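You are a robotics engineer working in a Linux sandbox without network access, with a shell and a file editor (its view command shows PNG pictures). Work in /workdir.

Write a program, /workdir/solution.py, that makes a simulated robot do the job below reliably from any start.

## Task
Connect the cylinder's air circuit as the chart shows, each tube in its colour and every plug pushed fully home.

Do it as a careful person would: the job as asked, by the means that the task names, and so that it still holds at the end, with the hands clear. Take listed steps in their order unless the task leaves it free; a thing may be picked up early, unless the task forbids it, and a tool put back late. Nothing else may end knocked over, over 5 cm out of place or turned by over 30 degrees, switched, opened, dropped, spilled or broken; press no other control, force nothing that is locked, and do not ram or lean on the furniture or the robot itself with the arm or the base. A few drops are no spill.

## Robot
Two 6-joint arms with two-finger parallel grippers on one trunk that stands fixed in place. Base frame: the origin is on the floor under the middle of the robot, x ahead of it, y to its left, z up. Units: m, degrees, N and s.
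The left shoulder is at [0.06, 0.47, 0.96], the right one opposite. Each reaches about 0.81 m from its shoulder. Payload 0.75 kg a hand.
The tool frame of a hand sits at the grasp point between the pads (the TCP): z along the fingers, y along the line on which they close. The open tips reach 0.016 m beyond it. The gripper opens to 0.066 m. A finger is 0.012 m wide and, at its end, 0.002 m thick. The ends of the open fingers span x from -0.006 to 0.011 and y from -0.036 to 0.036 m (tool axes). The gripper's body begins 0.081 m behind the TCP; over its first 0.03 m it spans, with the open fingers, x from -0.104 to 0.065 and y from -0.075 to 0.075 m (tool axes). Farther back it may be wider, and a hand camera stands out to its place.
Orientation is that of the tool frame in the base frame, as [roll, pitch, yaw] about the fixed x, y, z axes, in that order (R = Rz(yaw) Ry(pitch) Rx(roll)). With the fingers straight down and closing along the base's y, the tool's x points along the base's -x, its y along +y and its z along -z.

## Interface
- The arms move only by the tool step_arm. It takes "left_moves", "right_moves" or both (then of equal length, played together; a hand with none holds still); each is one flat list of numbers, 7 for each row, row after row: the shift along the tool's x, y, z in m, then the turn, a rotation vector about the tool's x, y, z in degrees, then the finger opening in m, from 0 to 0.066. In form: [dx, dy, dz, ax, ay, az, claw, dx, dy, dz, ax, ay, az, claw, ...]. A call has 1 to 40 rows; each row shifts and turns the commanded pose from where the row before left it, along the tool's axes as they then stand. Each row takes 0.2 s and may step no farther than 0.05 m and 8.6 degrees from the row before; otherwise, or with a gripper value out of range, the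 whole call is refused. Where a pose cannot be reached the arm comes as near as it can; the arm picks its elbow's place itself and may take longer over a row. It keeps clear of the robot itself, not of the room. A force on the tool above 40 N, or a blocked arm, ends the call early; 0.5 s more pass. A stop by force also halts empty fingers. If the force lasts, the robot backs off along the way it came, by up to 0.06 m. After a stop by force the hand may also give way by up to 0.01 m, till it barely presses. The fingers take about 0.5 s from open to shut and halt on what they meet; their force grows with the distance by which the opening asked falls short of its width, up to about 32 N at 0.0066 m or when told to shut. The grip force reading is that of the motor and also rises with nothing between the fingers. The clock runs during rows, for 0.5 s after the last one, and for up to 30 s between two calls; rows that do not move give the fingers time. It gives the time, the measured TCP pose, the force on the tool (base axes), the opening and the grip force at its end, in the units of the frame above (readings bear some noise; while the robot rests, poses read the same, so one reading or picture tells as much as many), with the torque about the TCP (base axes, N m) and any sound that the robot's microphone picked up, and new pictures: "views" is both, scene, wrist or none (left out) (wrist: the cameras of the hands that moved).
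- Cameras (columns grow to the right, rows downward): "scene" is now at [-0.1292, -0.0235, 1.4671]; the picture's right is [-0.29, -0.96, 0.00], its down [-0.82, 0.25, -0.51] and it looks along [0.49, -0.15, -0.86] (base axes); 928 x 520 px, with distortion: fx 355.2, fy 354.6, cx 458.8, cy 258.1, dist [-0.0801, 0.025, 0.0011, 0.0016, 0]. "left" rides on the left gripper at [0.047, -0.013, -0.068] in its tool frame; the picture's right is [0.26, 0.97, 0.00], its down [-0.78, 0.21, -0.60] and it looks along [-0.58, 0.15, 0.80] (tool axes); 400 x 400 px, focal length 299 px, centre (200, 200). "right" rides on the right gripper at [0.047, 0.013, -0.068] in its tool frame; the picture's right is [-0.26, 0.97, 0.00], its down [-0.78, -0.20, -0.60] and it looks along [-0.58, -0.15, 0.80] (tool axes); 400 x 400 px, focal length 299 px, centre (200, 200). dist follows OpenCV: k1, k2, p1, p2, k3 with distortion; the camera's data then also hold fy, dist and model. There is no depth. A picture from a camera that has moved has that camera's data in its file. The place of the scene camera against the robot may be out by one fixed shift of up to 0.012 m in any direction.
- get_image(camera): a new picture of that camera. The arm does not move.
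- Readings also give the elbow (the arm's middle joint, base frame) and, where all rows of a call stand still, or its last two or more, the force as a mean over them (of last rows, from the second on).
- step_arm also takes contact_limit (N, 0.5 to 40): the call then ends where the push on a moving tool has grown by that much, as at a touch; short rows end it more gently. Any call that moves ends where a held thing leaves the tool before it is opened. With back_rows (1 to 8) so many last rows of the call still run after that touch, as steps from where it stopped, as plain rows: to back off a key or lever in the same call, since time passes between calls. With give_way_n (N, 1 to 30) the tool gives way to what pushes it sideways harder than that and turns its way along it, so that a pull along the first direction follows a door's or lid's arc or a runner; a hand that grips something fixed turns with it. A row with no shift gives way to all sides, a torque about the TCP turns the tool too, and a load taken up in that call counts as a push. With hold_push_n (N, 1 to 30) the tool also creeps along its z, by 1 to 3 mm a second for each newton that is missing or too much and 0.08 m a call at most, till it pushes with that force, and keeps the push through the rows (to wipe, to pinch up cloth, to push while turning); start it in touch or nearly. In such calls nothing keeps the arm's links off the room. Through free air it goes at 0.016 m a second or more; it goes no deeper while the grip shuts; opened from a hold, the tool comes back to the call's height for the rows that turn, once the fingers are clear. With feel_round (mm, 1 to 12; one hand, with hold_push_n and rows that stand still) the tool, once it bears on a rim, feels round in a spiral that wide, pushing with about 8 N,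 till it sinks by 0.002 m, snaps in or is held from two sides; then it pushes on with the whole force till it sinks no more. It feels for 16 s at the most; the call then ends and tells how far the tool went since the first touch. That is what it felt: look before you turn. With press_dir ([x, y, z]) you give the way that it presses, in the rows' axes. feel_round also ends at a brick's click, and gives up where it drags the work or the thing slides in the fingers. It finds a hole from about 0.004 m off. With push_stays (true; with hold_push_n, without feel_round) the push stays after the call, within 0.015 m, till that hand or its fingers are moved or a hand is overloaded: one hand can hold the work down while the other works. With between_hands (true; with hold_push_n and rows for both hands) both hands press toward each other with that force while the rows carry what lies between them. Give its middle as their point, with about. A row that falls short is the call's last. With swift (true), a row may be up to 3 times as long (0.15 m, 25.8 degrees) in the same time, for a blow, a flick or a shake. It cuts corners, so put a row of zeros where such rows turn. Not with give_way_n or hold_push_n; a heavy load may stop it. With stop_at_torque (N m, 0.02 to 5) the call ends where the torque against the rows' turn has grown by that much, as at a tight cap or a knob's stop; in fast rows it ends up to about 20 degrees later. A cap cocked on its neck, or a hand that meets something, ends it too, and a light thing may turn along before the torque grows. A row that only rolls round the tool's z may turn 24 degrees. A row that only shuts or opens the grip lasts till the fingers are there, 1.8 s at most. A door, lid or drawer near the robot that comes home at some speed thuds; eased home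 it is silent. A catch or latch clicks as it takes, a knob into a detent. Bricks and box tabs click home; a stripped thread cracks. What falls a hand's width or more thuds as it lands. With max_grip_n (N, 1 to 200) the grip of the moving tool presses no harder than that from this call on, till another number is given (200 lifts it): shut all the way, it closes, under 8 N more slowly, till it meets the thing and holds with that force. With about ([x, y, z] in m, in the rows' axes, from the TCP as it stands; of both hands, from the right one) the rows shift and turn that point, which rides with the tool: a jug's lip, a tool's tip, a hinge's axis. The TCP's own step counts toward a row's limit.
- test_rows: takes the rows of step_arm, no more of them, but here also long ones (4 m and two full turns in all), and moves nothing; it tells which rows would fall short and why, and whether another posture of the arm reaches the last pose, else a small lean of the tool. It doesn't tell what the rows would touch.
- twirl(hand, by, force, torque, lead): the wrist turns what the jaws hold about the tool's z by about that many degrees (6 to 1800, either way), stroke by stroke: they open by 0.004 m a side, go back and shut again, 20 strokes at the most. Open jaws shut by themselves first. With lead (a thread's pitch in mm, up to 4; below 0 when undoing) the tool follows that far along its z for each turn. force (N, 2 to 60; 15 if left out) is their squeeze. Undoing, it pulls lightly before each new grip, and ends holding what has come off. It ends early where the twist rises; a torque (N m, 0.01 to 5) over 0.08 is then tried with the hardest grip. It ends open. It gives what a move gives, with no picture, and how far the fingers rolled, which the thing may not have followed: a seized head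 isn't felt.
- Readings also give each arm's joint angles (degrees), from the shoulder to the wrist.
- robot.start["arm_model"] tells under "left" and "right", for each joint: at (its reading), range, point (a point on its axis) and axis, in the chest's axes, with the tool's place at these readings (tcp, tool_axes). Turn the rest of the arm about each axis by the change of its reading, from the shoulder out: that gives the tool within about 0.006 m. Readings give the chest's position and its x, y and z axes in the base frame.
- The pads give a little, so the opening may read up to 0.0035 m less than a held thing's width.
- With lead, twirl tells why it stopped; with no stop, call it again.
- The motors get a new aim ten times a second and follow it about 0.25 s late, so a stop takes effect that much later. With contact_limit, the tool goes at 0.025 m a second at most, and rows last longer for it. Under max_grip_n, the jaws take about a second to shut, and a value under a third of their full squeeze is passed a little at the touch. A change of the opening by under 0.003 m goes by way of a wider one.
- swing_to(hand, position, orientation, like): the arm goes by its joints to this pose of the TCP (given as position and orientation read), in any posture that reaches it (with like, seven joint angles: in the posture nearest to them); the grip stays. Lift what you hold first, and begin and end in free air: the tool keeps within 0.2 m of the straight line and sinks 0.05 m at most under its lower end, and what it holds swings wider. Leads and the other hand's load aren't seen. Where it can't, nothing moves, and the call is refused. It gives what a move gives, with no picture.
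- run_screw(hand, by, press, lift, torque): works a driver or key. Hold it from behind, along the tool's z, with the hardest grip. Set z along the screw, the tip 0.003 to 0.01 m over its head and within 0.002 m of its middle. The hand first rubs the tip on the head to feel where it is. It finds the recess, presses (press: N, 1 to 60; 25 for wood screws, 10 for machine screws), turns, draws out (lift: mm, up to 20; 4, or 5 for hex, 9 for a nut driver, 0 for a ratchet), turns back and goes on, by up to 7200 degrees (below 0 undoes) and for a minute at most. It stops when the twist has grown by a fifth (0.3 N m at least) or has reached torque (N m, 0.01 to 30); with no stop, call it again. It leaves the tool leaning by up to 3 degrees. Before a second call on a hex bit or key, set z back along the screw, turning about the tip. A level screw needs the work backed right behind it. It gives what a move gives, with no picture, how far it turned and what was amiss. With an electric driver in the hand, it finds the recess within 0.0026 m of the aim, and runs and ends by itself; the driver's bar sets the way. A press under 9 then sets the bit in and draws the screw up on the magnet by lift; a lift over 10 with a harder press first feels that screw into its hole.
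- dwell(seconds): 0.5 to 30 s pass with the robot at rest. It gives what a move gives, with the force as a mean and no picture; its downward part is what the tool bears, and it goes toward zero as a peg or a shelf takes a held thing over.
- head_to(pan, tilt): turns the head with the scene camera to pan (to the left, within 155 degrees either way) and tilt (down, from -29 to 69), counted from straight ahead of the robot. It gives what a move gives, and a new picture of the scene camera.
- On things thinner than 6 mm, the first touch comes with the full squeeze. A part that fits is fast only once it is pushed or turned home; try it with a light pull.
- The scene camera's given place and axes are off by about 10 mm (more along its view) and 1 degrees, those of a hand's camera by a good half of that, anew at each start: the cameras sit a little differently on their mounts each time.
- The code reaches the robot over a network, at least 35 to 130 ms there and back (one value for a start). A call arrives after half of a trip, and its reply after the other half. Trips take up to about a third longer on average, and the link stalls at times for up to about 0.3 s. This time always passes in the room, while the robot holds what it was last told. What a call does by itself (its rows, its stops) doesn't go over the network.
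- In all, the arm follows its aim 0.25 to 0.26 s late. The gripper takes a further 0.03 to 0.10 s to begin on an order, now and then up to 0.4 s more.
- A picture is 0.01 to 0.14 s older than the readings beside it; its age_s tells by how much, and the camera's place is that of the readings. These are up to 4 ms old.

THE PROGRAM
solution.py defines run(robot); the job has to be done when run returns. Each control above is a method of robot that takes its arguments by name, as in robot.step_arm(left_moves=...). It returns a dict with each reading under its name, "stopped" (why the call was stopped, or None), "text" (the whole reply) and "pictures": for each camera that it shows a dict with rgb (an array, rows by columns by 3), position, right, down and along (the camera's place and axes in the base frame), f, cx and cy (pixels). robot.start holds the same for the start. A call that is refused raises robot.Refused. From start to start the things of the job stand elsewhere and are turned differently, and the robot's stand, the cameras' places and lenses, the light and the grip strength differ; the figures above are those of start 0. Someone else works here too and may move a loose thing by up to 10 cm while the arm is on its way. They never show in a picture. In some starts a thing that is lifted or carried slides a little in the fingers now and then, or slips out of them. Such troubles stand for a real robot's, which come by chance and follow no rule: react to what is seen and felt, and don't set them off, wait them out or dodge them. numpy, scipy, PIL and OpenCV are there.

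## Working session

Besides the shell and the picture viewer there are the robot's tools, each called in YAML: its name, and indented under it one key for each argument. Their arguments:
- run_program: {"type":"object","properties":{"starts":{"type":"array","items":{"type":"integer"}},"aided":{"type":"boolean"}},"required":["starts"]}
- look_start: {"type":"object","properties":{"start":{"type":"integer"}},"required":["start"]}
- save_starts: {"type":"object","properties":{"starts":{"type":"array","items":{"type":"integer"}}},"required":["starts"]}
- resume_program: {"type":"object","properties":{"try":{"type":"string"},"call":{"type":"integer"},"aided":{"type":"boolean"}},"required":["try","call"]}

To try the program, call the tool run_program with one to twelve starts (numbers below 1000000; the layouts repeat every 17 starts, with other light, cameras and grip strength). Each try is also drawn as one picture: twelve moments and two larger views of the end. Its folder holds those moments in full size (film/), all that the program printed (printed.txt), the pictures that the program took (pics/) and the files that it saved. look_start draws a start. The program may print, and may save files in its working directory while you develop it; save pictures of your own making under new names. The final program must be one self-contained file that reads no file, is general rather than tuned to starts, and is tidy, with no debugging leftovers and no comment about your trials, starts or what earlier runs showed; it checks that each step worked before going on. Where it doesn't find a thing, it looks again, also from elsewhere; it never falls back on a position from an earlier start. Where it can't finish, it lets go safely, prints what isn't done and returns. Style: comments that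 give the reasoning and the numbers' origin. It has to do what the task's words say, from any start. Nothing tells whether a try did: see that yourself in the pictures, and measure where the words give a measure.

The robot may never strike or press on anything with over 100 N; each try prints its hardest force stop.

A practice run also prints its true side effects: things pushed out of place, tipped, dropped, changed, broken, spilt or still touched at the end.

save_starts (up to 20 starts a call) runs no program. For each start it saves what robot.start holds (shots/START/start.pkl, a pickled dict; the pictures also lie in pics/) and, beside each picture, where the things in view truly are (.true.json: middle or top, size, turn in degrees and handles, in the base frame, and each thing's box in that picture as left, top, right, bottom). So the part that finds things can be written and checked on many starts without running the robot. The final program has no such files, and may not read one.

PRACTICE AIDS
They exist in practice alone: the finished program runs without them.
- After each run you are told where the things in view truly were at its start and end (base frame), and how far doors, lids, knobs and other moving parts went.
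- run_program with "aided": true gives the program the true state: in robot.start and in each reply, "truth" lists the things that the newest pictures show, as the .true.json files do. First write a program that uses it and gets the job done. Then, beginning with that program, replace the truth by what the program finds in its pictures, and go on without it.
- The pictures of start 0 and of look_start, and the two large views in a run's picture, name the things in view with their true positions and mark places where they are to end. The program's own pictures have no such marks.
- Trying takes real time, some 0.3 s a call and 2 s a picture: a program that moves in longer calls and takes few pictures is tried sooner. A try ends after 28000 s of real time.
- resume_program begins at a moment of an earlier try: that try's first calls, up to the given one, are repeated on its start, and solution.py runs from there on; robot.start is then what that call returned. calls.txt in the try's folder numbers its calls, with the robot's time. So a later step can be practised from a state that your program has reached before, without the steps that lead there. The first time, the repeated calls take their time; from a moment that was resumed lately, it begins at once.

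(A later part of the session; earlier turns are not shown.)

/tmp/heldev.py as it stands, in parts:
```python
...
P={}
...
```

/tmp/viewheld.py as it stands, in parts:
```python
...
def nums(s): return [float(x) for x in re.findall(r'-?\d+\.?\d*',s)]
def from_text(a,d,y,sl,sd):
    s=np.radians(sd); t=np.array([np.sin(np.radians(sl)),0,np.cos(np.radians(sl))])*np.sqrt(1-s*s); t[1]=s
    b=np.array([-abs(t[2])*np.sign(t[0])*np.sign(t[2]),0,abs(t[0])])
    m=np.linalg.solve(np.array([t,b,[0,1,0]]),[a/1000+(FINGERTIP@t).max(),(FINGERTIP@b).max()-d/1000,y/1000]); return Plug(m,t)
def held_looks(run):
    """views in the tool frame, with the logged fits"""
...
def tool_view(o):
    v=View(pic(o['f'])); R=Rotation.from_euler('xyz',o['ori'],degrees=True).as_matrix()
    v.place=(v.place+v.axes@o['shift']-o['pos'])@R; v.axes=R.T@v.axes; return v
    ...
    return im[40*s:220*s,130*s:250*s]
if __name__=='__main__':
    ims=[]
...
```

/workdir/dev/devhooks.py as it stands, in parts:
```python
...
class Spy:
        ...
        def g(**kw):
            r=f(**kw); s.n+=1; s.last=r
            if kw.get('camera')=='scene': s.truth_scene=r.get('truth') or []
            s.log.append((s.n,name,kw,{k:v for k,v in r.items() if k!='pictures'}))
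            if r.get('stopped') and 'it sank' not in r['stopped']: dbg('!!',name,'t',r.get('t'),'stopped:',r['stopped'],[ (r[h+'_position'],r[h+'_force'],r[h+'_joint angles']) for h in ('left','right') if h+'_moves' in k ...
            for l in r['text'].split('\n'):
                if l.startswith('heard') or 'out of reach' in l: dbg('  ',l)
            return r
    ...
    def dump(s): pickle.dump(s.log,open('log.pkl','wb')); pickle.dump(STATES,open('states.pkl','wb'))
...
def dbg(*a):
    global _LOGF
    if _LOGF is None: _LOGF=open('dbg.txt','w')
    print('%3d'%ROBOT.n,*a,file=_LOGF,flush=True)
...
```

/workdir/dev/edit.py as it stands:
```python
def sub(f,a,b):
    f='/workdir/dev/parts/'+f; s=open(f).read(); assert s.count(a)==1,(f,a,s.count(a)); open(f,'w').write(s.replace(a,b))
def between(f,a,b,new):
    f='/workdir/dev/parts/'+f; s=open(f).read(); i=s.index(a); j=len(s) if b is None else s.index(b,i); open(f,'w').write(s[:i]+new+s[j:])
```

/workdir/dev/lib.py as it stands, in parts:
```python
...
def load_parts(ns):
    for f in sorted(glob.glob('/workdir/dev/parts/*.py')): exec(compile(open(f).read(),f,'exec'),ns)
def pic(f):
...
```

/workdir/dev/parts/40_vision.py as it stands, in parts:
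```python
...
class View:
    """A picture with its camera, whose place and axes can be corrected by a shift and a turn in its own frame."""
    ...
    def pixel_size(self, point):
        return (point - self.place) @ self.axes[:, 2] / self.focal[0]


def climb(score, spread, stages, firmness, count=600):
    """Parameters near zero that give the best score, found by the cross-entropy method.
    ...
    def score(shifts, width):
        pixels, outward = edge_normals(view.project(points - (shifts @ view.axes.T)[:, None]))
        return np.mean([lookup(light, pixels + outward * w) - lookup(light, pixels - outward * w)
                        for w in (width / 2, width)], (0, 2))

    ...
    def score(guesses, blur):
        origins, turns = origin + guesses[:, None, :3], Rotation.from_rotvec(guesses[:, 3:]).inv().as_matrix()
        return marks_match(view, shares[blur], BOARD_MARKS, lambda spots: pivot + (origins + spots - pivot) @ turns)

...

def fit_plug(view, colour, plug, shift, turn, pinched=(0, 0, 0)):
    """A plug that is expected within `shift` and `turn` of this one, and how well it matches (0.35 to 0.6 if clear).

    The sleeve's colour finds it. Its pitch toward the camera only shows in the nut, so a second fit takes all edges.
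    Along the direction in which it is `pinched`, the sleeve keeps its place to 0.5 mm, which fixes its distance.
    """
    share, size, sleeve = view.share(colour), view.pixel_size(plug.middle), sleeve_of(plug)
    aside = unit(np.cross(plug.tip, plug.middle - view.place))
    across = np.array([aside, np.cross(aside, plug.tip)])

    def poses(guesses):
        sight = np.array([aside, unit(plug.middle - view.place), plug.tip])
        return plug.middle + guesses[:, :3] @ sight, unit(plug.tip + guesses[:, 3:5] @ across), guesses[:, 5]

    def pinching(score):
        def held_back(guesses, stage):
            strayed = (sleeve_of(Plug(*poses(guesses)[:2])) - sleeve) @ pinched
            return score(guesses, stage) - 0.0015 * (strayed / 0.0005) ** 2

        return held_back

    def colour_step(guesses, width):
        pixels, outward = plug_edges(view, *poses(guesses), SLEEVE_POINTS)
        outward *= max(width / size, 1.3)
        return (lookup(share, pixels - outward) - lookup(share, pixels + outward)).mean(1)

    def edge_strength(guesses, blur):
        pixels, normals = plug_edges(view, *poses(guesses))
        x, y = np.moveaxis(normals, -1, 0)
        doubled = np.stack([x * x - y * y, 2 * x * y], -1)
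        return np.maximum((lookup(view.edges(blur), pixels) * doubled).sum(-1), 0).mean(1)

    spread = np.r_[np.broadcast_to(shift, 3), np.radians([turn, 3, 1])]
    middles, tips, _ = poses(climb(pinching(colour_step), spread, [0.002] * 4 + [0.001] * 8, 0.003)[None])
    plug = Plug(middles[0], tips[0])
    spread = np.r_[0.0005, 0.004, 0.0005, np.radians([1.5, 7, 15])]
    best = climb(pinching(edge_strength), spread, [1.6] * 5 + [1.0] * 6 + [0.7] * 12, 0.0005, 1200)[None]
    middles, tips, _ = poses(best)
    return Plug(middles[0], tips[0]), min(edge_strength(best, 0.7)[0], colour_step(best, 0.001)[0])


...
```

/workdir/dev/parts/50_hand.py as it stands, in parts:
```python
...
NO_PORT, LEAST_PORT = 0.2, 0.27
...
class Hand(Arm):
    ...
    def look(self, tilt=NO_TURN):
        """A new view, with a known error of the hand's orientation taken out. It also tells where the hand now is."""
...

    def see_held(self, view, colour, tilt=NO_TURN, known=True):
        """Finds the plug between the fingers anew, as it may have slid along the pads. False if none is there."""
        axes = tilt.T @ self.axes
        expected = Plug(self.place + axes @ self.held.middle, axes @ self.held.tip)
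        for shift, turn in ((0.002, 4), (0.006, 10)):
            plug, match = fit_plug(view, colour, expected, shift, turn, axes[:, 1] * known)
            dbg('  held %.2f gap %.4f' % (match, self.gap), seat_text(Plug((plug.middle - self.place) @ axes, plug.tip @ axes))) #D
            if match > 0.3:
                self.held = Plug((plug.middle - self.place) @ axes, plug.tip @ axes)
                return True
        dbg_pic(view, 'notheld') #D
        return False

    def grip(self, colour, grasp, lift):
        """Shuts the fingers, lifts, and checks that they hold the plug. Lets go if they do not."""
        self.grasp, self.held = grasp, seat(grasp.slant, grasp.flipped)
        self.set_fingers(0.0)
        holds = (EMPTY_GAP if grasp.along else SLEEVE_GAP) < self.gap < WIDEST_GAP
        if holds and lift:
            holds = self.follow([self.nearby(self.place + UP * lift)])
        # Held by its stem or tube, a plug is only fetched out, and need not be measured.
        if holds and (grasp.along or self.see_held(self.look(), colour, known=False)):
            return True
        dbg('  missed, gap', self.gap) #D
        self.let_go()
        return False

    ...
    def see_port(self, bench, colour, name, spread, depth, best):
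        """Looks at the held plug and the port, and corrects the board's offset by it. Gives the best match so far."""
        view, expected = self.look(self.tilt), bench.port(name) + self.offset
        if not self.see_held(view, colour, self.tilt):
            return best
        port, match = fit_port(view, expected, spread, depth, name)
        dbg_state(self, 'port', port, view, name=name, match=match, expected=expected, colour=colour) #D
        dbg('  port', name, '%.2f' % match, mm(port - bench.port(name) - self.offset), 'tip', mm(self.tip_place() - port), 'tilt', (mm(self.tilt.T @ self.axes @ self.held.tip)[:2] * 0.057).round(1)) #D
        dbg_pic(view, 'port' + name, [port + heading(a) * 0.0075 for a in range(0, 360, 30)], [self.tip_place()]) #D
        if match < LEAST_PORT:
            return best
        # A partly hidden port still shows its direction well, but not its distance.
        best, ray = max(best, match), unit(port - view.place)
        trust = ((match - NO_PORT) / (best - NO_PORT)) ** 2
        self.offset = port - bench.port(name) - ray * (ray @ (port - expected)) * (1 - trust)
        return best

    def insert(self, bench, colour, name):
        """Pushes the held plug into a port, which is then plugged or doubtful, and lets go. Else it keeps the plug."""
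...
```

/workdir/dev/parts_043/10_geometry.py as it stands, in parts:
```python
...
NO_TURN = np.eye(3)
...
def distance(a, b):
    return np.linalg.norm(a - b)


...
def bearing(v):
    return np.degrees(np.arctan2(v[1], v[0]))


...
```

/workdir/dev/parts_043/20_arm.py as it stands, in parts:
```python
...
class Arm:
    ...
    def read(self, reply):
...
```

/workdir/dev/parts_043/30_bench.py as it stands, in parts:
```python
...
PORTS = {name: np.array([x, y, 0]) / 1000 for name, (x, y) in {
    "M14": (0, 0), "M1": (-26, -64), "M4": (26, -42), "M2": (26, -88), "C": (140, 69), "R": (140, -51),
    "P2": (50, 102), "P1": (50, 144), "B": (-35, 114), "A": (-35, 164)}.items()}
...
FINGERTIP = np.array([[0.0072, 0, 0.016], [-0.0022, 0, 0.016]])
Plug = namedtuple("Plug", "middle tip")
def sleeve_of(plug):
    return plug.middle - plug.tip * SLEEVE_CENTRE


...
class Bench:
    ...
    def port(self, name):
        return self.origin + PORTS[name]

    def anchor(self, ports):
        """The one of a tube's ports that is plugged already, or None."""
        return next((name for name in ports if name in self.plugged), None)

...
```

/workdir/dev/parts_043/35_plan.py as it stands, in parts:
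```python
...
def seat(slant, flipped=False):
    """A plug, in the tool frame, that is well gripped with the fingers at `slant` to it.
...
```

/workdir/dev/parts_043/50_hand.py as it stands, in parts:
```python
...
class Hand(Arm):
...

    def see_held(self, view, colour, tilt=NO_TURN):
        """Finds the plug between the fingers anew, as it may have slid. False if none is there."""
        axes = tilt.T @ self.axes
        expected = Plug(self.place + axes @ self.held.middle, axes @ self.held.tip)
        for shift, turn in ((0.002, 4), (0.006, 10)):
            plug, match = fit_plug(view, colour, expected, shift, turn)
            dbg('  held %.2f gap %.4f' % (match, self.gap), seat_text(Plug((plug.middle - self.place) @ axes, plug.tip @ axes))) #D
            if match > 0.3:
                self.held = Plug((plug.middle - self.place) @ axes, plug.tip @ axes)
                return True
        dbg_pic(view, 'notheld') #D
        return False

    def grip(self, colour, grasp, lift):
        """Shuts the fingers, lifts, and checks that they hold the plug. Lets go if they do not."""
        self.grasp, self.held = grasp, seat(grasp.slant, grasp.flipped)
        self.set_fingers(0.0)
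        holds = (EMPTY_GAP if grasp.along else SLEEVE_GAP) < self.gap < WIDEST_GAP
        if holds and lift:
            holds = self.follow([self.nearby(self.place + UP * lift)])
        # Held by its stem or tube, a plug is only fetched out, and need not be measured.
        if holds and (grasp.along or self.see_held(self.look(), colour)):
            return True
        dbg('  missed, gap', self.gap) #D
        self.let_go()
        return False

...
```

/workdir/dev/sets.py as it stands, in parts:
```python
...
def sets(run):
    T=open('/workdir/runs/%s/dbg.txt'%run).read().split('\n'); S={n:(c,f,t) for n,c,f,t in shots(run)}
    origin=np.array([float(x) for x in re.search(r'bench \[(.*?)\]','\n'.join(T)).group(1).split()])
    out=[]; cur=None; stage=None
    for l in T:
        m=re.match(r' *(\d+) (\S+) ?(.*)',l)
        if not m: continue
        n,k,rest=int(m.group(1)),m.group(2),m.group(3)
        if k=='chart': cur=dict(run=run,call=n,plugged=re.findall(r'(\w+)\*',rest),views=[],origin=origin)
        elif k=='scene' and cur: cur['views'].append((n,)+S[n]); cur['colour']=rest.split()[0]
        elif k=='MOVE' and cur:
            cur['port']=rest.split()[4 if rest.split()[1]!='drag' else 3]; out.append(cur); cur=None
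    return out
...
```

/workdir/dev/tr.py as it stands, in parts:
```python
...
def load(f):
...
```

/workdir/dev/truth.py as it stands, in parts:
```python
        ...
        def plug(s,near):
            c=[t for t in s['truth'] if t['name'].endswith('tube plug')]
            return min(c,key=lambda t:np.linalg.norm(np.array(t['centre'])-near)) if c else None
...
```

View /tmp/m.png

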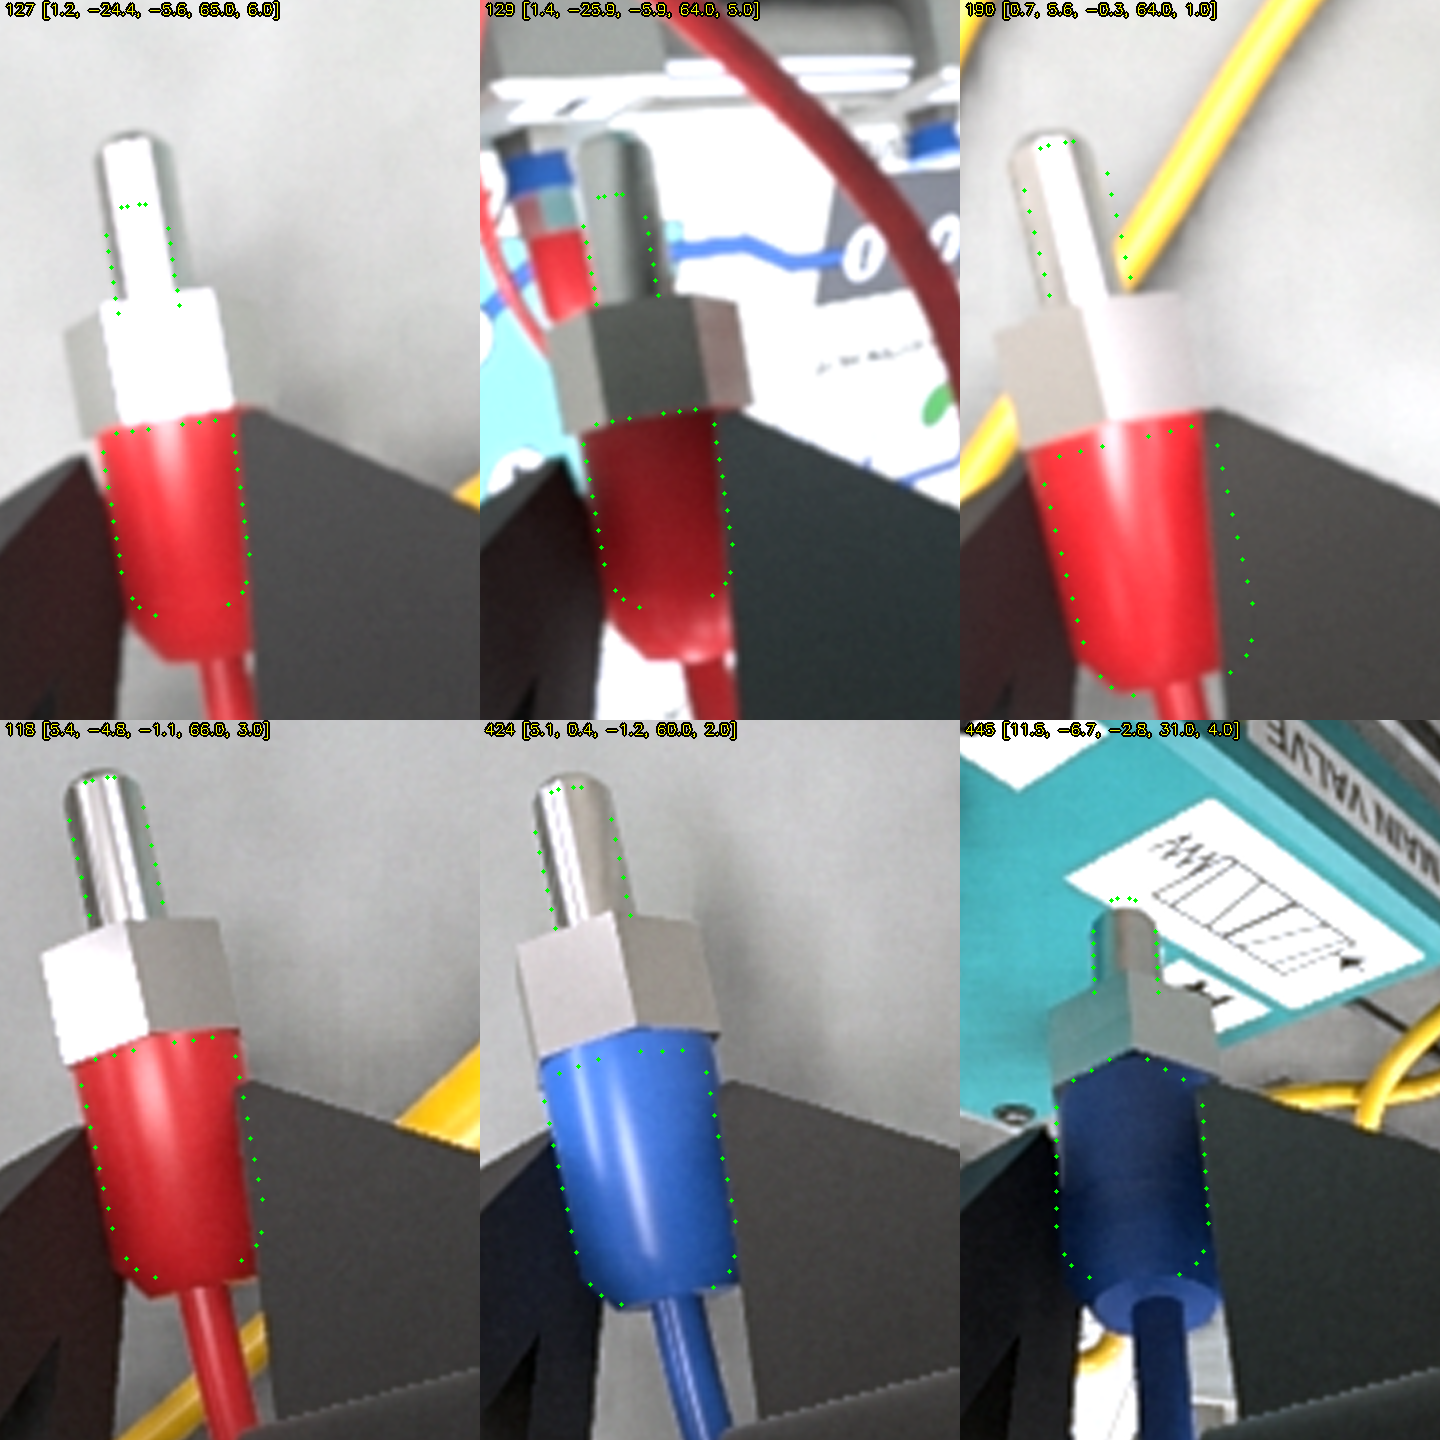

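```bash
cd /workdir; ls -lt /tmp/*.py | head -12; cat /tmp/heldeval*.py 2>/dev/null | head -60; ls runs | sed 's/_start.*//' | uniq -c | tr '\n' ' '; ls runs/033_start114/pics | wc -l
```

```text
-rw-r--r-- 1 agent agent   2597 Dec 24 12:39 /tmp/viewheld.py
-rw-r--r-- 1 agent agent    413 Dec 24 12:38 /tmp/st2.py
-rw-r--r-- 1 agent agent   1021 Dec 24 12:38 /tmp/corr2.py
-rw-r--r-- 1 agent agent    596 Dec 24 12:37 /tmp/st.py
-rw-r--r-- 1 agent agent    825 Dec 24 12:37 /tmp/corr.py
-rw-r--r-- 1 agent agent   3851 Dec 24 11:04 /tmp/e1.py
-rw-r--r-- 1 agent agent   1814 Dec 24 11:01 /tmp/heldev.py
-rw-r--r-- 1 agent agent   3791 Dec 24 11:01 /tmp/heldset2.py
-rw-r--r-- 1 agent agent   3237 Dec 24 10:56 /tmp/heldset.py
-rw-r--r-- 1 agent agent   1539 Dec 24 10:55 /tmp/jump.py
-rw-r--r-- 1 agent agent   2743 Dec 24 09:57 /tmp/yaw.py
-rw-r--r-- 1 agent agent    424 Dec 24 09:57 /tmp/cl.py
      1 002       1 003       1 004       1 005       1 006       1 007       2 008       1 009       2 010       3 011       1 012       2 013       2 014      10 015       2 016       2 017       1 018       2 019       2 020       1 021       5 022      12 023      10 024       4 025      12 026       8 027      10 028       8 029       3 030       4 031       4 032       4 033      12 034       1 035       1 036       1 037       1 038       1 039       1 040       1 041       1 042       8 043      10 044 510
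```

```bash
cd /workdir; cat /tmp/heldev.py; cat > /tmp/ystat.py <<'EOF'
import sys; sys.path.insert(0,'/tmp')
from viewheld import *
import collections
R=[]
for d in sorted(glob.glob('/workdir/runs/04[34]_*')+glob.glob('/workdir/runs/03[0-3]_*')+glob.glob('/workdir/runs/02[6-9]_*')):
    run=os.path.basename(d)
    try: O=held_looks(run)
    except Exception as e: print(run,'skip',repr(e)); continue
    R+=O
    s=''
    for h in('left','right'):
        F=[o for o in O if o['h']==h and o['first'] and o['match']>0.3 and 45<o['text'][3]<70]
        if F:
            y=[1000*sleeve_of(from_text(*o['text']))[1] for o in F]; s+=' %s n%2d y %5.2f sd %.2f deep %4.1f gap %.1f|'%(h,len(F),np.median(y),1.48*np.median(np.abs(y-np.median(y))),np.median([o['text'][1] for o in F]),1000*np.median([o['gap'] for o in F]))
    print(run,s)
pickle.dump(R,open('/tmp/heldlooks.pkl','wb'))
F=[o for o in R if o['first'] and o['match']>0.3 and 45<o['text'][3]<70]
d=np.array([o['text'][1] for o in F]); print(len(F),np.percentile(d,[0,1,2,5,10,50,90,99]))
EOF
python3 /tmp/ystat.py
```

```text
import pickle,numpy as np,re,sys
R=pickle.load(open('/tmp/heldres.pkl','rb'))
REL=dict(M14=(0,0),M1=(-26,-64),M4=(26,-42),M2=(26,-88),C=(140,69),R=(140,-51),P2=(50,102),P1=(50,144),B=(-35,114),A=(-35,164))
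import glob
P={}
def origin(run):
    if run not in P:
        L=pickle.load(open('runs/'+run+'/log.pkl','rb')); T=[r['truth'] for n,name,kw,r in L if kw.get('camera')=='scene' and r.get('truth')][-1]
        o=np.array(re.search(r'bench \[(.*?)\]',open('runs/'+run+'/dbg.txt').read())[1].split(),float)
        C=[np.array(t['centre']) for t in T if 'plug' in t['name'] and abs(t['centre'][2]-0.799)<0.0025 and t.get('tilt',0)<5]
        E=[c[:2]-np.array(v)/1000 for c in C for v in REL.values() if np.linalg.norm(c[:2]-np.array(v)/1000-o[:2])<0.015]
        P[run]=np.r_[np.median(E,0),0.791]
    return P[run]
rows=[]
for r in R:
    tp=origin(r['run'])+np.r_[np.array(REL[r['name']])/1000,0]; a=np.radians(r['az']); ah=np.array([np.cos(a),np.sin(a),0])
    if r['pm']<0.45: continue
    e=[((f[0]-r['port'])-(r['true']-tp))@ah*1000 for f in r['fits']]
    ti=[np.degrees(np.arccos(min(1,-f[1][2])))-r['tilt'] for f in r['fits']]
    rows.append((r,e,ti))
E=np.array([x[1] for x in rows]); T=np.array([x[2] for x in rows])
for run in set(x[0]['run'] for x in rows):
  for h in('left','right'):
    k=[i for i,x in enumerate(rows) if x[0]['run']==run and x[0]['hand']==h]
    pass
np.set_printoptions(precision=2,suppress=True)
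print(len(E),'depth rms',np.sqrt((E**2).mean(0)),'>3',(abs(E)>3).sum(0),'>5',(abs(E)>5).sum(0),'tilt rms',np.sqrt((T**2).mean(0)),'>5',(abs(T)>5).sum(0))
for (r,e,ti),e2 in zip(rows,E):
    if np.ptp(e)>2.5 or np.ptp(ti)>5: print(r['run'],r['n'],r['touched'],e2.round(1),np.round(ti),[round(float(f[2]),2) for f in r['fits']],[round(float(f[3][1])*1000,1) for f in r['fits']])
026_start122  left n 8 y  0.25 sd 0.10 deep  4.3 gap 11.5| right n 3 y -1.07 sd 0.25 deep  2.7 gap 11.5|
026_start123  left n 5 y  0.50 sd 0.20 deep  5.8 gap 11.5| right n 6 y -0.13 sd 0.17 deep  4.7 gap 11.5|
026_start124  left n 5 y  0.37 sd 0.05 deep  5.5 gap 11.8| right n 5 y -0.40 sd 0.10 deep  4.5 gap 11.6|
026_start125  left n 6 y  0.35 sd 0.07 deep  4.5 gap 11.5| right n 5 y  0.13 sd 0.10 deep  5.6 gap 11.5|
026_start126  left n 5 y  0.13 sd 0.05 deep  5.2 gap 11.6| right n 5 y -0.03 sd 0.00 deep  4.7 gap 11.6|
026_start127  left n 5 y  0.17 sd 0.10 deep  5.2 gap 11.6| right n 5 y -0.23 sd 0.05 deep  5.5 gap 11.6|
026_start128  left n 5 y  0.20 sd 0.10 deep  4.5 gap 11.4| right n 5 y  0.00 sd 0.05 deep  4.8 gap 11.4|
026_start129  left n 7 y  0.13 sd 0.05 deep  5.9 gap 11.5| right n 4 y -0.86 sd 0.34 deep  4.0 gap 11.5|
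026_start130  left n 5 y  0.07 sd 0.10 deep  5.2 gap 11.6| right n 5 y  0.00 sd 0.00 deep  5.9 gap 11.6|
026_start131  left n 6 y  0.30 sd 0.12 deep  3.4 gap 11.6| right n 5 y -0.20 sd 0.10 deep  5.6 gap 11.4|
026_start132  left n 4 y  0.08 sd 0.03 deep  7.1 gap 11.5| right n 6 y  0.03 sd 0.07 deep  6.3 gap 11.4|
026_start133  left n 5 y  0.20 sd 0.05 deep  4.8 gap 11.6| right n 5 y -0.67 sd 0.15 deep  4.1 gap 11.6|
027_start108  left n 8 y  0.85 sd 0.86 deep  4.1 gap 11.5| right n 5 y -0.77 sd 0.59 deep  3.3 gap 11.5|
027_start114  left n 5 y  0.23 sd 0.15 deep  5.0 gap 11.4| right n 6 y -0.12 sd 0.10 deep  4.9 gap 11.4|
027_start120  left n 5 y  0.60 sd 0.00 deep  5.0 gap 11.5| right n 5 y -0.27 sd 0.25 deep  4.9 gap 11.5|
027_start122  left n 6 y  0.23 sd 0.15 deep  4.4 gap 11.5| right n 4 y -0.32 sd 0.07 deep  4.1 gap 11.5|
027_start123  left n 5 y  0.57 sd 0.15 deep  5.0 gap 11.5| right n 5 y -0.17 sd 0.15 deep  5.3 gap 11.5|
027_start125  left n 5 y  0.30 sd 0.10 deep  3.9 gap 11.5| right n 5 y  0.03 sd 0.10 deep  5.6 gap 11.5|
027_start127  left n 5 y  0.27 sd 0.00 deep  5.4 gap 11.3| right n 5 y -0.23 sd 0.05 deep  4.5 gap 11.6|
027_start129  left n 7 y  0.17 sd 0.00 deep  6.5 gap 11.5| right n 5 y -0.80 sd 0.44 deep  5.3 gap 11.5|
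028_start108  left n 6 y  0.58 sd 0.52 deep  4.5 gap 11.5| right n 5 y -0.60 sd 0.44 deep  4.3 gap 11.5|
028_start114  left n 5 y  0.23 sd 0.10 deep  4.9 gap 11.4| right n 6 y -0.03 sd 0.05 deep  5.3 gap 11.4|
028_start120  left n 4 y  0.55 sd 0.03 deep  4.8 gap 11.5| right n 5 y -0.27 sd 0.05 deep  4.6 gap 11.5|
028_start122  left n 7 y  0.37 sd 0.15 deep  4.0 gap 11.5| right n 5 y -0.37 sd 0.10 deep  4.6 gap 11.5|
028_start123  left n 5 y  0.53 sd 0.05 deep  5.2 gap 11.5| right n 6 y -0.07 sd 0.12 deep  5.4 gap 11.5|
028_start125  left n 5 y  0.30 sd 0.00 deep  4.4 gap 11.5| right n 5 y  0.00 sd 0.30 deep  4.7 gap 11.5|
028_start127  left n 5 y  0.20 sd 0.05 deep  4.7 gap 11.6| right n 5 y -0.23 sd 0.05 deep  5.0 gap 11.6|
028_start129  left n 6 y  0.13 sd 0.10 deep  5.5 gap 11.5| right n 4 y -0.78 sd 0.25 deep  4.5 gap 11.5|
028_start132  left n 4 y  0.07 sd 0.07 deep  5.7 gap 11.5| right n 6 y  0.02 sd 0.05 deep  5.5 gap 11.5|
028_start133  left n 4 y  0.17 sd 0.10 deep  4.5 gap 11.6| right n 8 y -1.22 sd 0.96 deep  2.9 gap 11.4|
029_start108  left n 9 y  1.13 sd 1.03 deep  0.7 gap 11.5| right n 8 y -0.73 sd 0.57 deep  4.2 gap 11.5|
029_start114  left n 8 y  0.27 sd 0.12 deep  4.9 gap 11.4| right n 9 y  0.00 sd 0.05 deep  4.8 gap 11.4|
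029_start120  left n 7 y  0.53 sd 0.15 deep  4.9 gap 11.5| right n 7 y -0.17 sd 0.19 deep  4.8 gap 11.5|
029_start122  left n13 y  0.27 sd 0.10 deep  4.4 gap 11.5| right n 7 y -0.43 sd 0.10 deep  5.1 gap 11.5|
029_start127  left n 9 y  0.17 sd 0.05 deep  4.9 gap 11.3| right n 6 y -0.27 sd 0.05 deep  4.7 gap 11.6|
029_start129  left n10 y  0.12 sd 0.07 deep  5.5 gap 11.5| right n 4 y -0.40 sd 0.49 deep  5.3 gap 11.5|
029_start132  left n 6 y  0.03 sd 0.07 deep  6.3 gap 11.5| right n13 y -0.03 sd 0.05 deep  5.4 gap 11.4|
029_start133  left n 6 y  0.20 sd 0.07 deep  5.5 gap 11.6| right n13 y -0.67 sd 0.44 deep  3.6 gap 11.4|
030_start108  left n 8 y  0.81 sd 0.49 deep  4.4 gap 11.5| right n 9 y -0.60 sd 0.54 deep  3.6 gap 11.5|
030_start114  left n10 y  0.17 sd 0.12 deep  5.5 gap 11.4| right n 6 y  0.07 sd 0.10 deep  6.8 gap 11.4|
030_start129  left n 8 y  0.10 sd 0.03 deep  5.7 gap 11.5| right n 4 y -0.10 sd 0.10 deep  7.0 gap 11.5|
031_start114  left n 8 y  0.25 sd 0.10 deep  4.9 gap 11.4| right n12 y  0.00 sd 0.17 deep  5.3 gap 11.4|
031_start120  left n 9 y  0.57 sd 0.20 deep  4.7 gap 11.5| right n 8 y -0.27 sd 0.27 deep  5.0 gap 11.5|
031_start129  left n10 y  0.15 sd 0.20 deep  6.3 gap 11.5| right n 4 y -0.35 sd 0.44 deep  6.3 gap 11.5|
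031_start132  left n 6 y  0.02 sd 0.07 deep  6.2 gap 11.5| right n11 y -0.13 sd 0.05 deep  5.6 gap 11.4|
032_start114  left n10 y  0.25 sd 0.12 deep  5.6 gap 11.4| right n 6 y -0.07 sd 0.10 deep  5.8 gap 11.4|
032_start120  left n 8 y  0.53 sd 0.17 deep  4.3 gap 11.5| right n13 y -0.20 sd 0.10 deep  5.0 gap 11.5|
032_start129  left n10 y  0.10 sd 0.10 deep  5.7 gap 11.5| right n 5 y -0.87 sd 0.49 deep  3.4 gap 11.5|
032_start132  left n 6 y  0.07 sd 0.03 deep  5.8 gap 11.5| right n12 y  0.03 sd 0.10 deep  5.7 gap 11.5|
033_start114  left n10 y  0.20 sd 0.10 deep  5.7 gap 11.4| right n 6 y -0.10 sd 0.20 deep  5.0 gap 11.4|
033_start116  left n 5 y  0.30 sd 0.10 deep  3.9 gap 11.5| right n10 y -0.28 sd 0.12 deep  4.5 gap 11.5|
033_start125  left n 7 y  0.40 sd 0.15 deep  4.8 gap 11.7| right n 8 y  0.12 sd 0.10 deep  5.4 gap 11.5|
033_start132  left n 6 y  0.05 sd 0.05 deep  5.9 gap 11.5| right n13 y -0.03 sd 0.15 deep  6.0 gap 11.4|
043_start140  left n 8 y  0.30 sd 0.10 deep  5.5 gap 11.7| right n11 y -0.60 sd 0.59 deep  4.2 gap 11.7|
043_start146  left n 8 y  0.33 sd 0.15 deep  4.5 gap 11.5| right n 6 y  0.05 sd 0.07 deep  5.9 gap 11.5|
043_start147  left n 6 y  0.13 sd 0.07 deep  5.2 gap 11.5| right n 5 y -0.57 sd 0.30 deep  4.6 gap 11.5|
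043_start148  left n 6 y  0.58 sd 0.22 deep  3.9 gap 11.5| right n 9 y -0.10 sd 0.10 deep  5.6 gap 11.5|
043_start149  left n 4 y  0.15 sd 0.05 deep  5.2 gap 11.5| right n10 y -0.08 sd 0.12 deep  5.9 gap 11.4|
043_start150  left n 6 y  0.45 sd 0.39 deep  4.9 gap 11.6| right n 7 y -0.76 sd 0.14 deep  3.8 gap 11.6|
043_start151  left n 6 y  0.28 sd 0.10 deep  3.9 gap 11.5| right n 8 y -0.08 sd 0.07 deep  5.7 gap 11.5|
043_start152  left n 7 y  0.27 sd 0.00 deep  5.2 gap 11.5| right n 6 y -0.27 sd 0.05 deep  4.2 gap 11.5|
044_start140  left n 5 y  0.23 sd 0.05 deep  4.9 gap 11.7| right n 6 y -1.05 sd 0.77 deep  2.6 gap 11.5|
044_start153  left n 5 y  0.07 sd 0.05 deep  6.3 gap 11.5| right n 5 y -0.23 sd 0.05 deep  6.1 gap 11.5|
044_start154  left n22 y  0.17 sd 0.10 deep  5.3 gap 11.4| right n 6 y -0.30 sd 0.17 deep  4.8 gap 11.4|
044_start155  left n 5 y  0.13 sd 0.25 deep  5.9 gap 11.5| right n 5 y -0.27 sd 0.10 deep  5.2 gap 11.5|
044_start156  left n 6 y  0.25 sd 0.10 deep  5.2 gap 11.6| right n 4 y -0.27 sd 0.02 deep  5.7 gap 11.5|
044_start157  left n 5 y  0.07 sd 0.15 deep  5.1 gap 11.6| right n 6 y -1.23 sd 1.30 deep  2.4 gap 11.6|
044_start158  left n 6 y  0.07 sd 0.07 deep  6.3 gap 11.5| right n 6 y -0.17 sd 0.00 deep  4.8 gap 11.5|
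044_start159  left n 5 y  0.07 sd 0.10 deep  5.6 gap 11.6| right n 5 y -0.37 sd 0.10 deep  4.2 gap 11.3|
044_start160  left n 5 y  0.10 sd 0.00 deep  5.5 gap 11.5| right n 5 y -0.07 sd 0.15 deep  5.3 gap 11.5|
044_start174  left n 5 y  0.23 sd 0.10 deep  4.9 gap 11.5| right n 5 y -0.37 sd 0.20 deep  5.0 gap 11.5|
935 [-24.4    -4.428  -0.996   1.7     3.04    5.1     6.7     9.4  ]
```

```bash
cd /workdir; cat > /tmp/heldabs.py <<'EOF'
import sys; sys.path.insert(0,'/tmp')
import viewheld as V
from viewheld import *
from multiprocessing import Pool
cv2.setNumThreads(1)
src=''.join(open(f).read() for f in sorted(glob.glob('/workdir/dev/parts/*.py')))
src=src.replace('pinched=(0, 0, 0)):','pinched=(0, 0, 0), y0=0, K=0):').replace('strayed = (sleeve_of(Plug(*poses(guesses)[:2])) - sleeve) @ pinched','strayed = sleeve_of(Plug(*poses(guesses)[:2])) @ pinched - y0').replace('0.0015 * (strayed','K * (strayed')
S=type(sys)('S'); exec(src,S.__dict__)
R=pickle.load(open('/tmp/heldlooks.pkl','rb'))
F=[o for o in R if o['first'] and o['match']>0.3 and 45<o['text'][3]<70]
info={}
for run in set(o['run'] for o in F):
    dz=g=None
    for l in open('/workdir/runs/%s/dbg.txt'%run):
        w=l.split()
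        if len(w)<2: continue
        if w[1] in('MOVE','RECHECK'): dz=g=None
        if w[1]=='grasp' and w[2]!='None': g=eval(l[l.index('('):])
        if w[1]=='down': dz=nums(l)[3]
        if w[1]=='held' and dz is not None and g: info[run,int(w[0])]=(dz,g); dz=None
F=[o for o in F if (o['run'],o['n']) in info and not info[o['run'],o['n']][1][2]]
bad=[o for o in F if abs(o['text'][2])>0.85]; good=[o for o in F if abs(o['text'][2])<=0.85]
rng=np.random.default_rng(0); pick=[bad[i] for i in rng.permutation(len(bad))[:60]]+[good[i] for i in rng.permutation(len(good))[:50]]
pick+= [o for o in bad if o['run']=='044_start157' and not any(o is p for p in pick)]
VAR=[(0.0002,0.0015),(0.0002,0.004),(0,0.0015)]
def job(o):
    v=tool_view(o); dz,g=info[o['run'],o['n']]; e=S.seat(g[1]); res=[(o['text'][1],o['text'][2],o['text'][3],o['match'])]
    for y0,K in VAR:
        for sh,tu in((0.002,4),(0.006,10)):
            p,m=S.fit_plug(v,o['colour'],e,sh,tu,np.array([0,1,0.]),y0*(1 if o['h']=='left' else -1),K)
            if m>0.3: break
        t=p.tip; b=np.array([-abs(t[2]),0,abs(t[0])]); res.append((1000*((FINGERTIP@b).max()-p.middle@b),p.middle[1]*1000,np.degrees(np.arctan2(t[0],t[2])),m))
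    return o['run'],o['n'],abs(o['text'][2])>0.85,dz,g[1],np.array(res)
if __name__=='__main__':
    print(len(bad),len(good))
    with Pool(2) as P: Z=P.map(job,pick,4)
    pickle.dump(Z,open('/tmp/heldabs.pkl','wb')); np.set_printoptions(precision=2,suppress=True,linewidth=200)
    for b in(True,False):
        X=[z for z in Z if z[2]==b]; E=np.array([z[5][:,0]+z[3] for z in X]); SL=np.array([z[5][:,2]-z[4] for z in X]); M=np.array([z[5][:,3] for z in X])
        print('bad' if b else 'good',len(X),'deep+dz median',np.median(E,0),'rms about 6',np.sqrt(((E-6)**2).mean(0)),'>4',(abs(E-6)>4).sum(0),'slant',SL.mean(0),SL.std(0),'match',M.mean(0),(M<=0.3).sum(0))
    for z in Z:
        if z[5][0,0]<-2 or z[5][:,3].min()<0.33: print(z[0],z[1],z[3],z[4],'deep',z[5][:,0].round(1),'sl',z[5][:,2].round(),'m',z[5][:,3])
EOF
time python3 /tmp/heldabs.py
```

```text
38 869
bad 38 deep+dz median [1.25 5.19 5.62 5.44] rms about 6 [8.77 3.63 4.74 3.16] >4 [22  5  2  4] slant [5.16 2.73 2.21 2.45] [3.54 4.18 3.83 4.08] match [0.44 0.44 0.44 0.44] [0 0 0 0]
good 50 deep+dz median [6.6  7.12 7.2  7.15] rms about 6 [1.23 1.47 1.47 1.48] >4 [0 0 0 0] slant [1.06 1.03 1.03 1.05] [2.43 2.36 2.39 2.35] match [0.51 0.51 0.51 0.51] [0 0 0 0]
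029_start133 602 0.8 55 deep [-3.9  5.5  5.5  5.5] sl [65. 57. 57. 57.] m [0.49 0.48 0.48 0.48]
027_start108 445 1.0 55 deep [-10.5  -6.1   3.8  -6. ] sl [62. 60. 58. 60.] m [0.37 0.36 0.38 0.36]
027_start108 145 2.0 55 deep [-9.7 -5.8  5.2  5.3] sl [64. 65. 59. 59.] m [0.39 0.39 0.4  0.41]
029_start108 1957 0.1 55 deep [-7.7 -4.8  3.2 -4.4] sl [54. 53. 53. 53.] m [0.37 0.36 0.41 0.36]
030_start108 478 0.5 55 deep [-4.7  0.   2.   1.3] sl [59. 56. 54. 55.] m [0.4  0.38 0.37 0.38]
032_start129 132 2.8 55 deep [-3.6  4.3  4.3  4.3] sl [64. 55. 55. 55.] m [0.4  0.42 0.42 0.42]
044_start157 127 5.3 55 deep [-24.4   0.2   0.2   0.2] sl [65. 62. 61. 61.] m [0.45 0.4  0.4  0.4 ]
028_start133 109 1.6 55 deep [-4.9  6.2  6.2  6.2] sl [63. 53. 53. 53.] m [0.43 0.47 0.47 0.47]
031_start114 468 6.8 61 deep [-3.3 -2.9 -2.8 -2.9] sl [65. 65. 64. 65.] m [0.49 0.49 0.48 0.49]
029_start108 1772 0.9 55 deep [-10.8   1.8   1.7   1.8] sl [56. 54. 54. 54.] m [0.37 0.38 0.38 0.38]
028_start108 328 2.2 55 deep [-2.1  4.9  4.9  5. ] sl [60. 56. 55. 55.] m [0.37 0.45 0.45 0.45]
044_start157 426 -0.3 55 deep [-2.7  4.3  4.6  4.3] sl [63. 58. 57. 58.] m [0.42 0.44 0.43 0.44]
027_start108 520 0.6 55 deep [-9.6  4.2  4.   4.2] sl [62. 57. 57. 57.] m [0.4  0.43 0.43 0.43]
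043_start140 1023 0.3 55 deep [-14.9   2.2   4.3   2.2] sl [67. 76. 72. 76.] m [0.37 0.37 0.36 0.37]
029_start108 1703 2.9 55 deep [-2.8  5.3  5.3  5.3] sl [57. 52. 52. 52.] m [0.41 0.47 0.47 0.47]
044_start140 118 5.3 55 deep [-4.8  2.1  2.5  2.1] sl [66. 61. 58. 61.] m [0.42 0.48 0.48 0.48]
real	1m37.777s
user	3m6.434s
sys	0m1.897s
```

```bash
cd /workdir; python3 - <<'EOF'
import pickle,numpy as np
Z=pickle.load(open('/tmp/heldabs.pkl','rb'))
for z in Z:
    if np.abs(z[5][1:,0]+z[3]-6).max()>4: print(z[0],z[1],z[3],z[4],z[5].round(2).T.tolist())
EOF
cat > /tmp/e2.py <<'EOF'
import sys; sys.path.insert(0,'/workdir/dev')
from edit import *
sub('40_vision.py','''def fit_plug(view, colour, plug, shift, turn, pinched=(0, 0, 0)):''','''def fit_plug(view, colour, plug, shift, turn, off_centre=lambda points: 0):''')
sub('40_vision.py','''    Along the direction in which it is `pinched`, the sleeve keeps its place to 0.5 mm, which fixes its distance.
    """
    share, size, sleeve = view.share(colour), view.pixel_size(plug.middle), sleeve_of(plug)
''','''    A finger that hides part of a held sleeve makes it look thin, and so too far off. But the pads centre it to
    0.5 mm, and `off_centre` tells how far points are from midway between them.
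    """
    share, size = view.share(colour), view.pixel_size(plug.middle)
''')
between('40_vision.py','    def pinching(score):','    def colour_step(guesses','''    def centred(score):
        return lambda guesses, stage: (score(guesses, stage)
                                       - 0.002 * (off_centre(sleeve_of(Plug(*poses(guesses)[:2]))) / 0.0005) ** 2)

''')
sub('40_vision.py','climb(pinching(colour_step), spread','climb(centred(colour_step), spread')
sub('40_vision.py','climb(pinching(edge_strength), spread','climb(centred(edge_strength), spread')
sub('50_hand.py','''    def see_held(self, view, colour, tilt=NO_TURN, known=True):
        """Finds the plug between the fingers anew, as it may have slid along the pads. False if none is there."""
''','''    def see_held(self, view, colour, tilt=NO_TURN):
        """Finds the plug between the fingers anew, as it may have slid. False if none is there."""
''')
sub('50_hand.py','fit_plug(view, colour, expected, shift, turn, axes[:, 1] * known)\n','fit_plug(view, colour, expected, shift, turn, lambda p: (p - self.place) @ axes[:, 1])\n')
sub('50_hand.py','self.see_held(self.look(), colour, known=False))','self.see_held(self.look(), colour))')
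# the port's identity
sub('50_hand.py','''        if match < LEAST_PORT:
            return best
''','''        # If a tube hides the port, the fit may stray to its neighbour, which is as little as 42 mm away.
        if match >= LEAST_PORT and name not in (bench.nearest_port(port - self.offset), bench.nearest_port(port)): dbg('  NEIGHBOUR') #D
        if match < LEAST_PORT or name not in (bench.nearest_port(port - self.offset), bench.nearest_port(port)):
            return best
''')
sub('30_bench.py','''    def anchor(self, ports):''','''    def nearest_port(self, point):
        return min(PORTS, key=lambda name: distance(self.port(name), point))

    def anchor(self, ports):''')
EOF
python3 /tmp/e2.py
cat > /tmp/heldset3.py <<'EOF'
import sys,glob,re,pickle,numpy as np,cv2,os
from multiprocessing import Pool
cv2.setNumThreads(1)
src=''.join(l for f in sorted(glob.glob('/workdir/dev/parts/*.py')) for l in open(f) if not l.endswith('#D\n'))
S=type(sys)('S'); exec(src,S.__dict__)
def from_text(a,d,y,sl,sd):
    s=np.radians(sd); t=np.array([np.sin(np.radians(sl)),0,np.cos(np.radians(sl))])*np.sqrt(1-s*s); t[1]=s
    b=np.array([-abs(t[2])*np.sign(t[0])*np.sign(t[2]),0,abs(t[0])])
    m=np.linalg.solve(np.array([t,b,[0,1,0]]),[a/1000+(S.FINGERTIP@t).max(),(S.FINGERTIP@b).max()-d/1000,y/1000]); return S.Plug(m,t)
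def job(d):
    st={s['n']:s for s in pickle.load(open(d+'/states.pkl','rb')) if s['tag']=='port'}
    ys={}; q=None
    for l in open(d+'/dbg.txt'):
        if 'MOVE' in l or 'RECHECK' in l: q=None
        if m:=re.search(r'^ *(\d+) +held ([\d.]+) gap ([\d.]+) ahead (\S+) deep (\S+) y (\S+) slant',l):
            if int(m[1]) not in st and (q is None or len(ys[q])==1): q=int(m[1]); ys[q]=[]
            if q: ys[q].append(float(m[6]))
    keep={q for q,y in ys.items() if len(y)>3 and (np.abs(y[:7]).max()>1.1 or q%13==0)}
    out=[]; H=None; seq=0; touched=False
    for l in open(d+'/dbg.txt'):
        if 'MOVE' in l or 'RECHECK' in l: H=None; touched=False
        if ' touch ' in l: touched=True
        m=re.search(r'^ *(\d+) +held ([\d.]+) gap ([\d.]+) ahead (\S+) deep (\S+) y (\S+) slant (\S+) side (\S+)',l)
        if not m: continue
        n=int(m[1])
        if n not in st:
            if float(m[2])>0.3 and not touched:
                x=list(map(float,m.groups()[3:]))
                if abs(x[2])>0.85: x[1],x[2],x[4]=4,0,0
                H=from_text(*x); seq=n
            continue
        s=st.pop(n)
        if H is None or seq not in keep or sum(r['seq']==seq for r in out)>=6: continue
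        p=dict(s['pic']); p['rgb']=cv2.imdecode(p.pop('png'),1); v=S.View(p); tilt=s['tilt']
        v.place=s['place']+tilt.T@(v.place+v.axes@s['shift']-s['place']); v.axes=tilt.T@v.axes; axes=tilt.T@s['axes']
        T=[t for t in s['truth'] if t['name']==s['colour']+' tube plug' and t['centre'][2]>0.79]
        if not T: continue
        t=min(T,key=lambda t:np.linalg.norm(t['centre']-s['place']))
        row=dict(run=d[5:],n=n,seq=seq,name=s['name'],hand=s['hand'],port=s['port'],pm=s['match'],true=np.array(t['centre']),tilt=t['tilt'],az=S.bearing(axes[:,2]),touched=touched,fits=[(s['place']+axes@s['held'][0],axes@s['held'][1],float(m[2]),*s['held'])])
        e=S.Plug(s['place']+axes@H.middle,axes@H.tip)
        for sh,tu in((0.002,4),(0.006,10)):
            pl,ma=S.fit_plug(v,s['colour'],e,sh,tu,lambda p:(p-s['place'])@axes[:,1])
            if ma>0.3: H=S.Plug((pl.middle-s['place'])@axes,pl.tip@axes); break
        row['fits'].append((s['place']+axes@H.middle,axes@H.tip,ma,H.middle,H.tip))
        out.append(row)
    return out
if __name__=='__main__':
    D=[os.path.dirname(f) for f in sorted(glob.glob('runs/0[23]*/states.pkl')) if os.path.getsize(f)>1e5]
    with Pool(2) as P: R=sum(P.map(job,D,1),[])
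    pickle.dump(R,open('/tmp/heldres.pkl','wb')); print(len(R))
EOF
time python3 /tmp/heldset3.py; python3 /tmp/heldev.py
```

```text
027_start108 445 1.0 55 [[-10.5, -6.12, 3.81, -6.02], [3.6, 1.63, -1.14, 1.61], [62.0, 59.62, 58.44, 59.57], [0.37, 0.36, 0.38, 0.36]]
027_start108 145 2.0 55 [[-9.7, -5.83, 5.18, 5.35], [2.6, 0.52, -1.03, -1.07], [64.0, 64.63, 59.09, 58.91], [0.39, 0.39, 0.4, 0.41]]
029_start108 1957 0.1 55 [[-7.7, -4.78, 3.17, -4.43], [3.2, 1.43, -0.78, 1.37], [54.0, 52.87, 53.11, 52.59], [0.37, 0.36, 0.41, 0.36]]
030_start108 478 0.5 55 [[-4.7, 0.01, 1.99, 1.26], [1.6, 0.04, -0.42, -0.26], [59.0, 55.52, 53.86, 54.58], [0.4, 0.38, 0.37, 0.38]]
033_start125 475 0.9 55 [[6.2, 5.96, -21.91, 5.96], [1.6, 1.58, -1.76, 1.58], [54.0, 56.44, 62.1, 56.4], [0.51, 0.51, 0.39, 0.51]]
029_start133 341 3.7 55 [[0.9, 7.28, 7.26, 7.29], [-1.7, -0.08, -0.08, -0.07], [62.0, 56.76, 56.78, 56.77], [0.47, 0.45, 0.45, 0.45]]
279
111 depth rms [5.28 3.48] >3 [62 52] >5 [33 16] tilt rms [2.8 2.8] >5 [10  5]
027_start108 274 False [7.3 2.4] [-0. -5.] [0.46, 0.46] [-1.5, -0.5]
027_start108 556 False [7.4 2.4] [ 0. -3.] [0.38, 0.38] [-1.4, -0.3]
027_start122 80 False [6.  3.3] [8. 2.] [0.37, 0.38] [-0.8, -0.2]
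027_start129 202 False [ 3.4 -1.6] [6. 1.] [0.38, 0.43] [-1.8, 0.0]
028_start108 509 False [10.4  6. ] [ 4. -0.] [0.3, 0.3] [2.0, 0.9]
028_start108 579 False [7.2 3.5] [6. 3.] [0.42, 0.41] [-1.1, -0.2]
028_start108 583 False [7.9 4.2] [-5. -1.] [0.44, 0.44] [-1.3, -0.4]
028_start133 565 False [4.7 1.8] [-1. -1.] [0.41, 0.44] [-1.4, -0.5]
028_start133 567 False [12.6  3.7] [-5. -4.] [0.39, 0.37] [-3.0, -0.7]
028_start133 569 False [9.1 2.4] [-3. -4.] [0.43, 0.44] [-2.2, -0.6]
028_start133 602 False [13.1  2.2] [-2. -3.] [0.42, 0.46] [-3.2, -0.4]
028_start133 618 True [17.1  3.1] [-1. -1.] [0.48, 0.43] [-3.8, -0.0]
028_start133 755 False [ 9.4 -0.8] [1. 0.] [0.37, 0.44] [-3.1, -0.3]
029_start108 1457 True [8.4 4.1] [-1. -2.] [0.43, 0.43] [-1.4, -0.4]
029_start108 1710 False [11.3  5.7] [ 2. -1.] [0.38, 0.37] [2.0, 0.6]
029_start108 2022 False [8.2 1.1] [ 2. -2.] [0.36, 0.36] [-2.1, -0.3]
029_start108 2095 False [7.8 4. ] [-7. -3.] [0.37, 0.36] [-1.5, -0.7]
029_start127 983 False [14.  -5.8] [ -7. -15.] [0.27, 0.27] [1.3, 0.3]
029_start133 1063 False [6.5 1.1] [ 1. -2.] [0.37, 0.39] [-1.9, -0.5]
032_start129 134 False [8.3 2.6] [-6. -3.] [0.33, 0.36] [-1.4, -0.1]
032_start129 138 False [5.8 3.1] [ 3. -3.] [0.32, 0.35] [-1.3, -0.4]
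real	1m51.625s
user	3m28.195s
sys	0m9.516s
```

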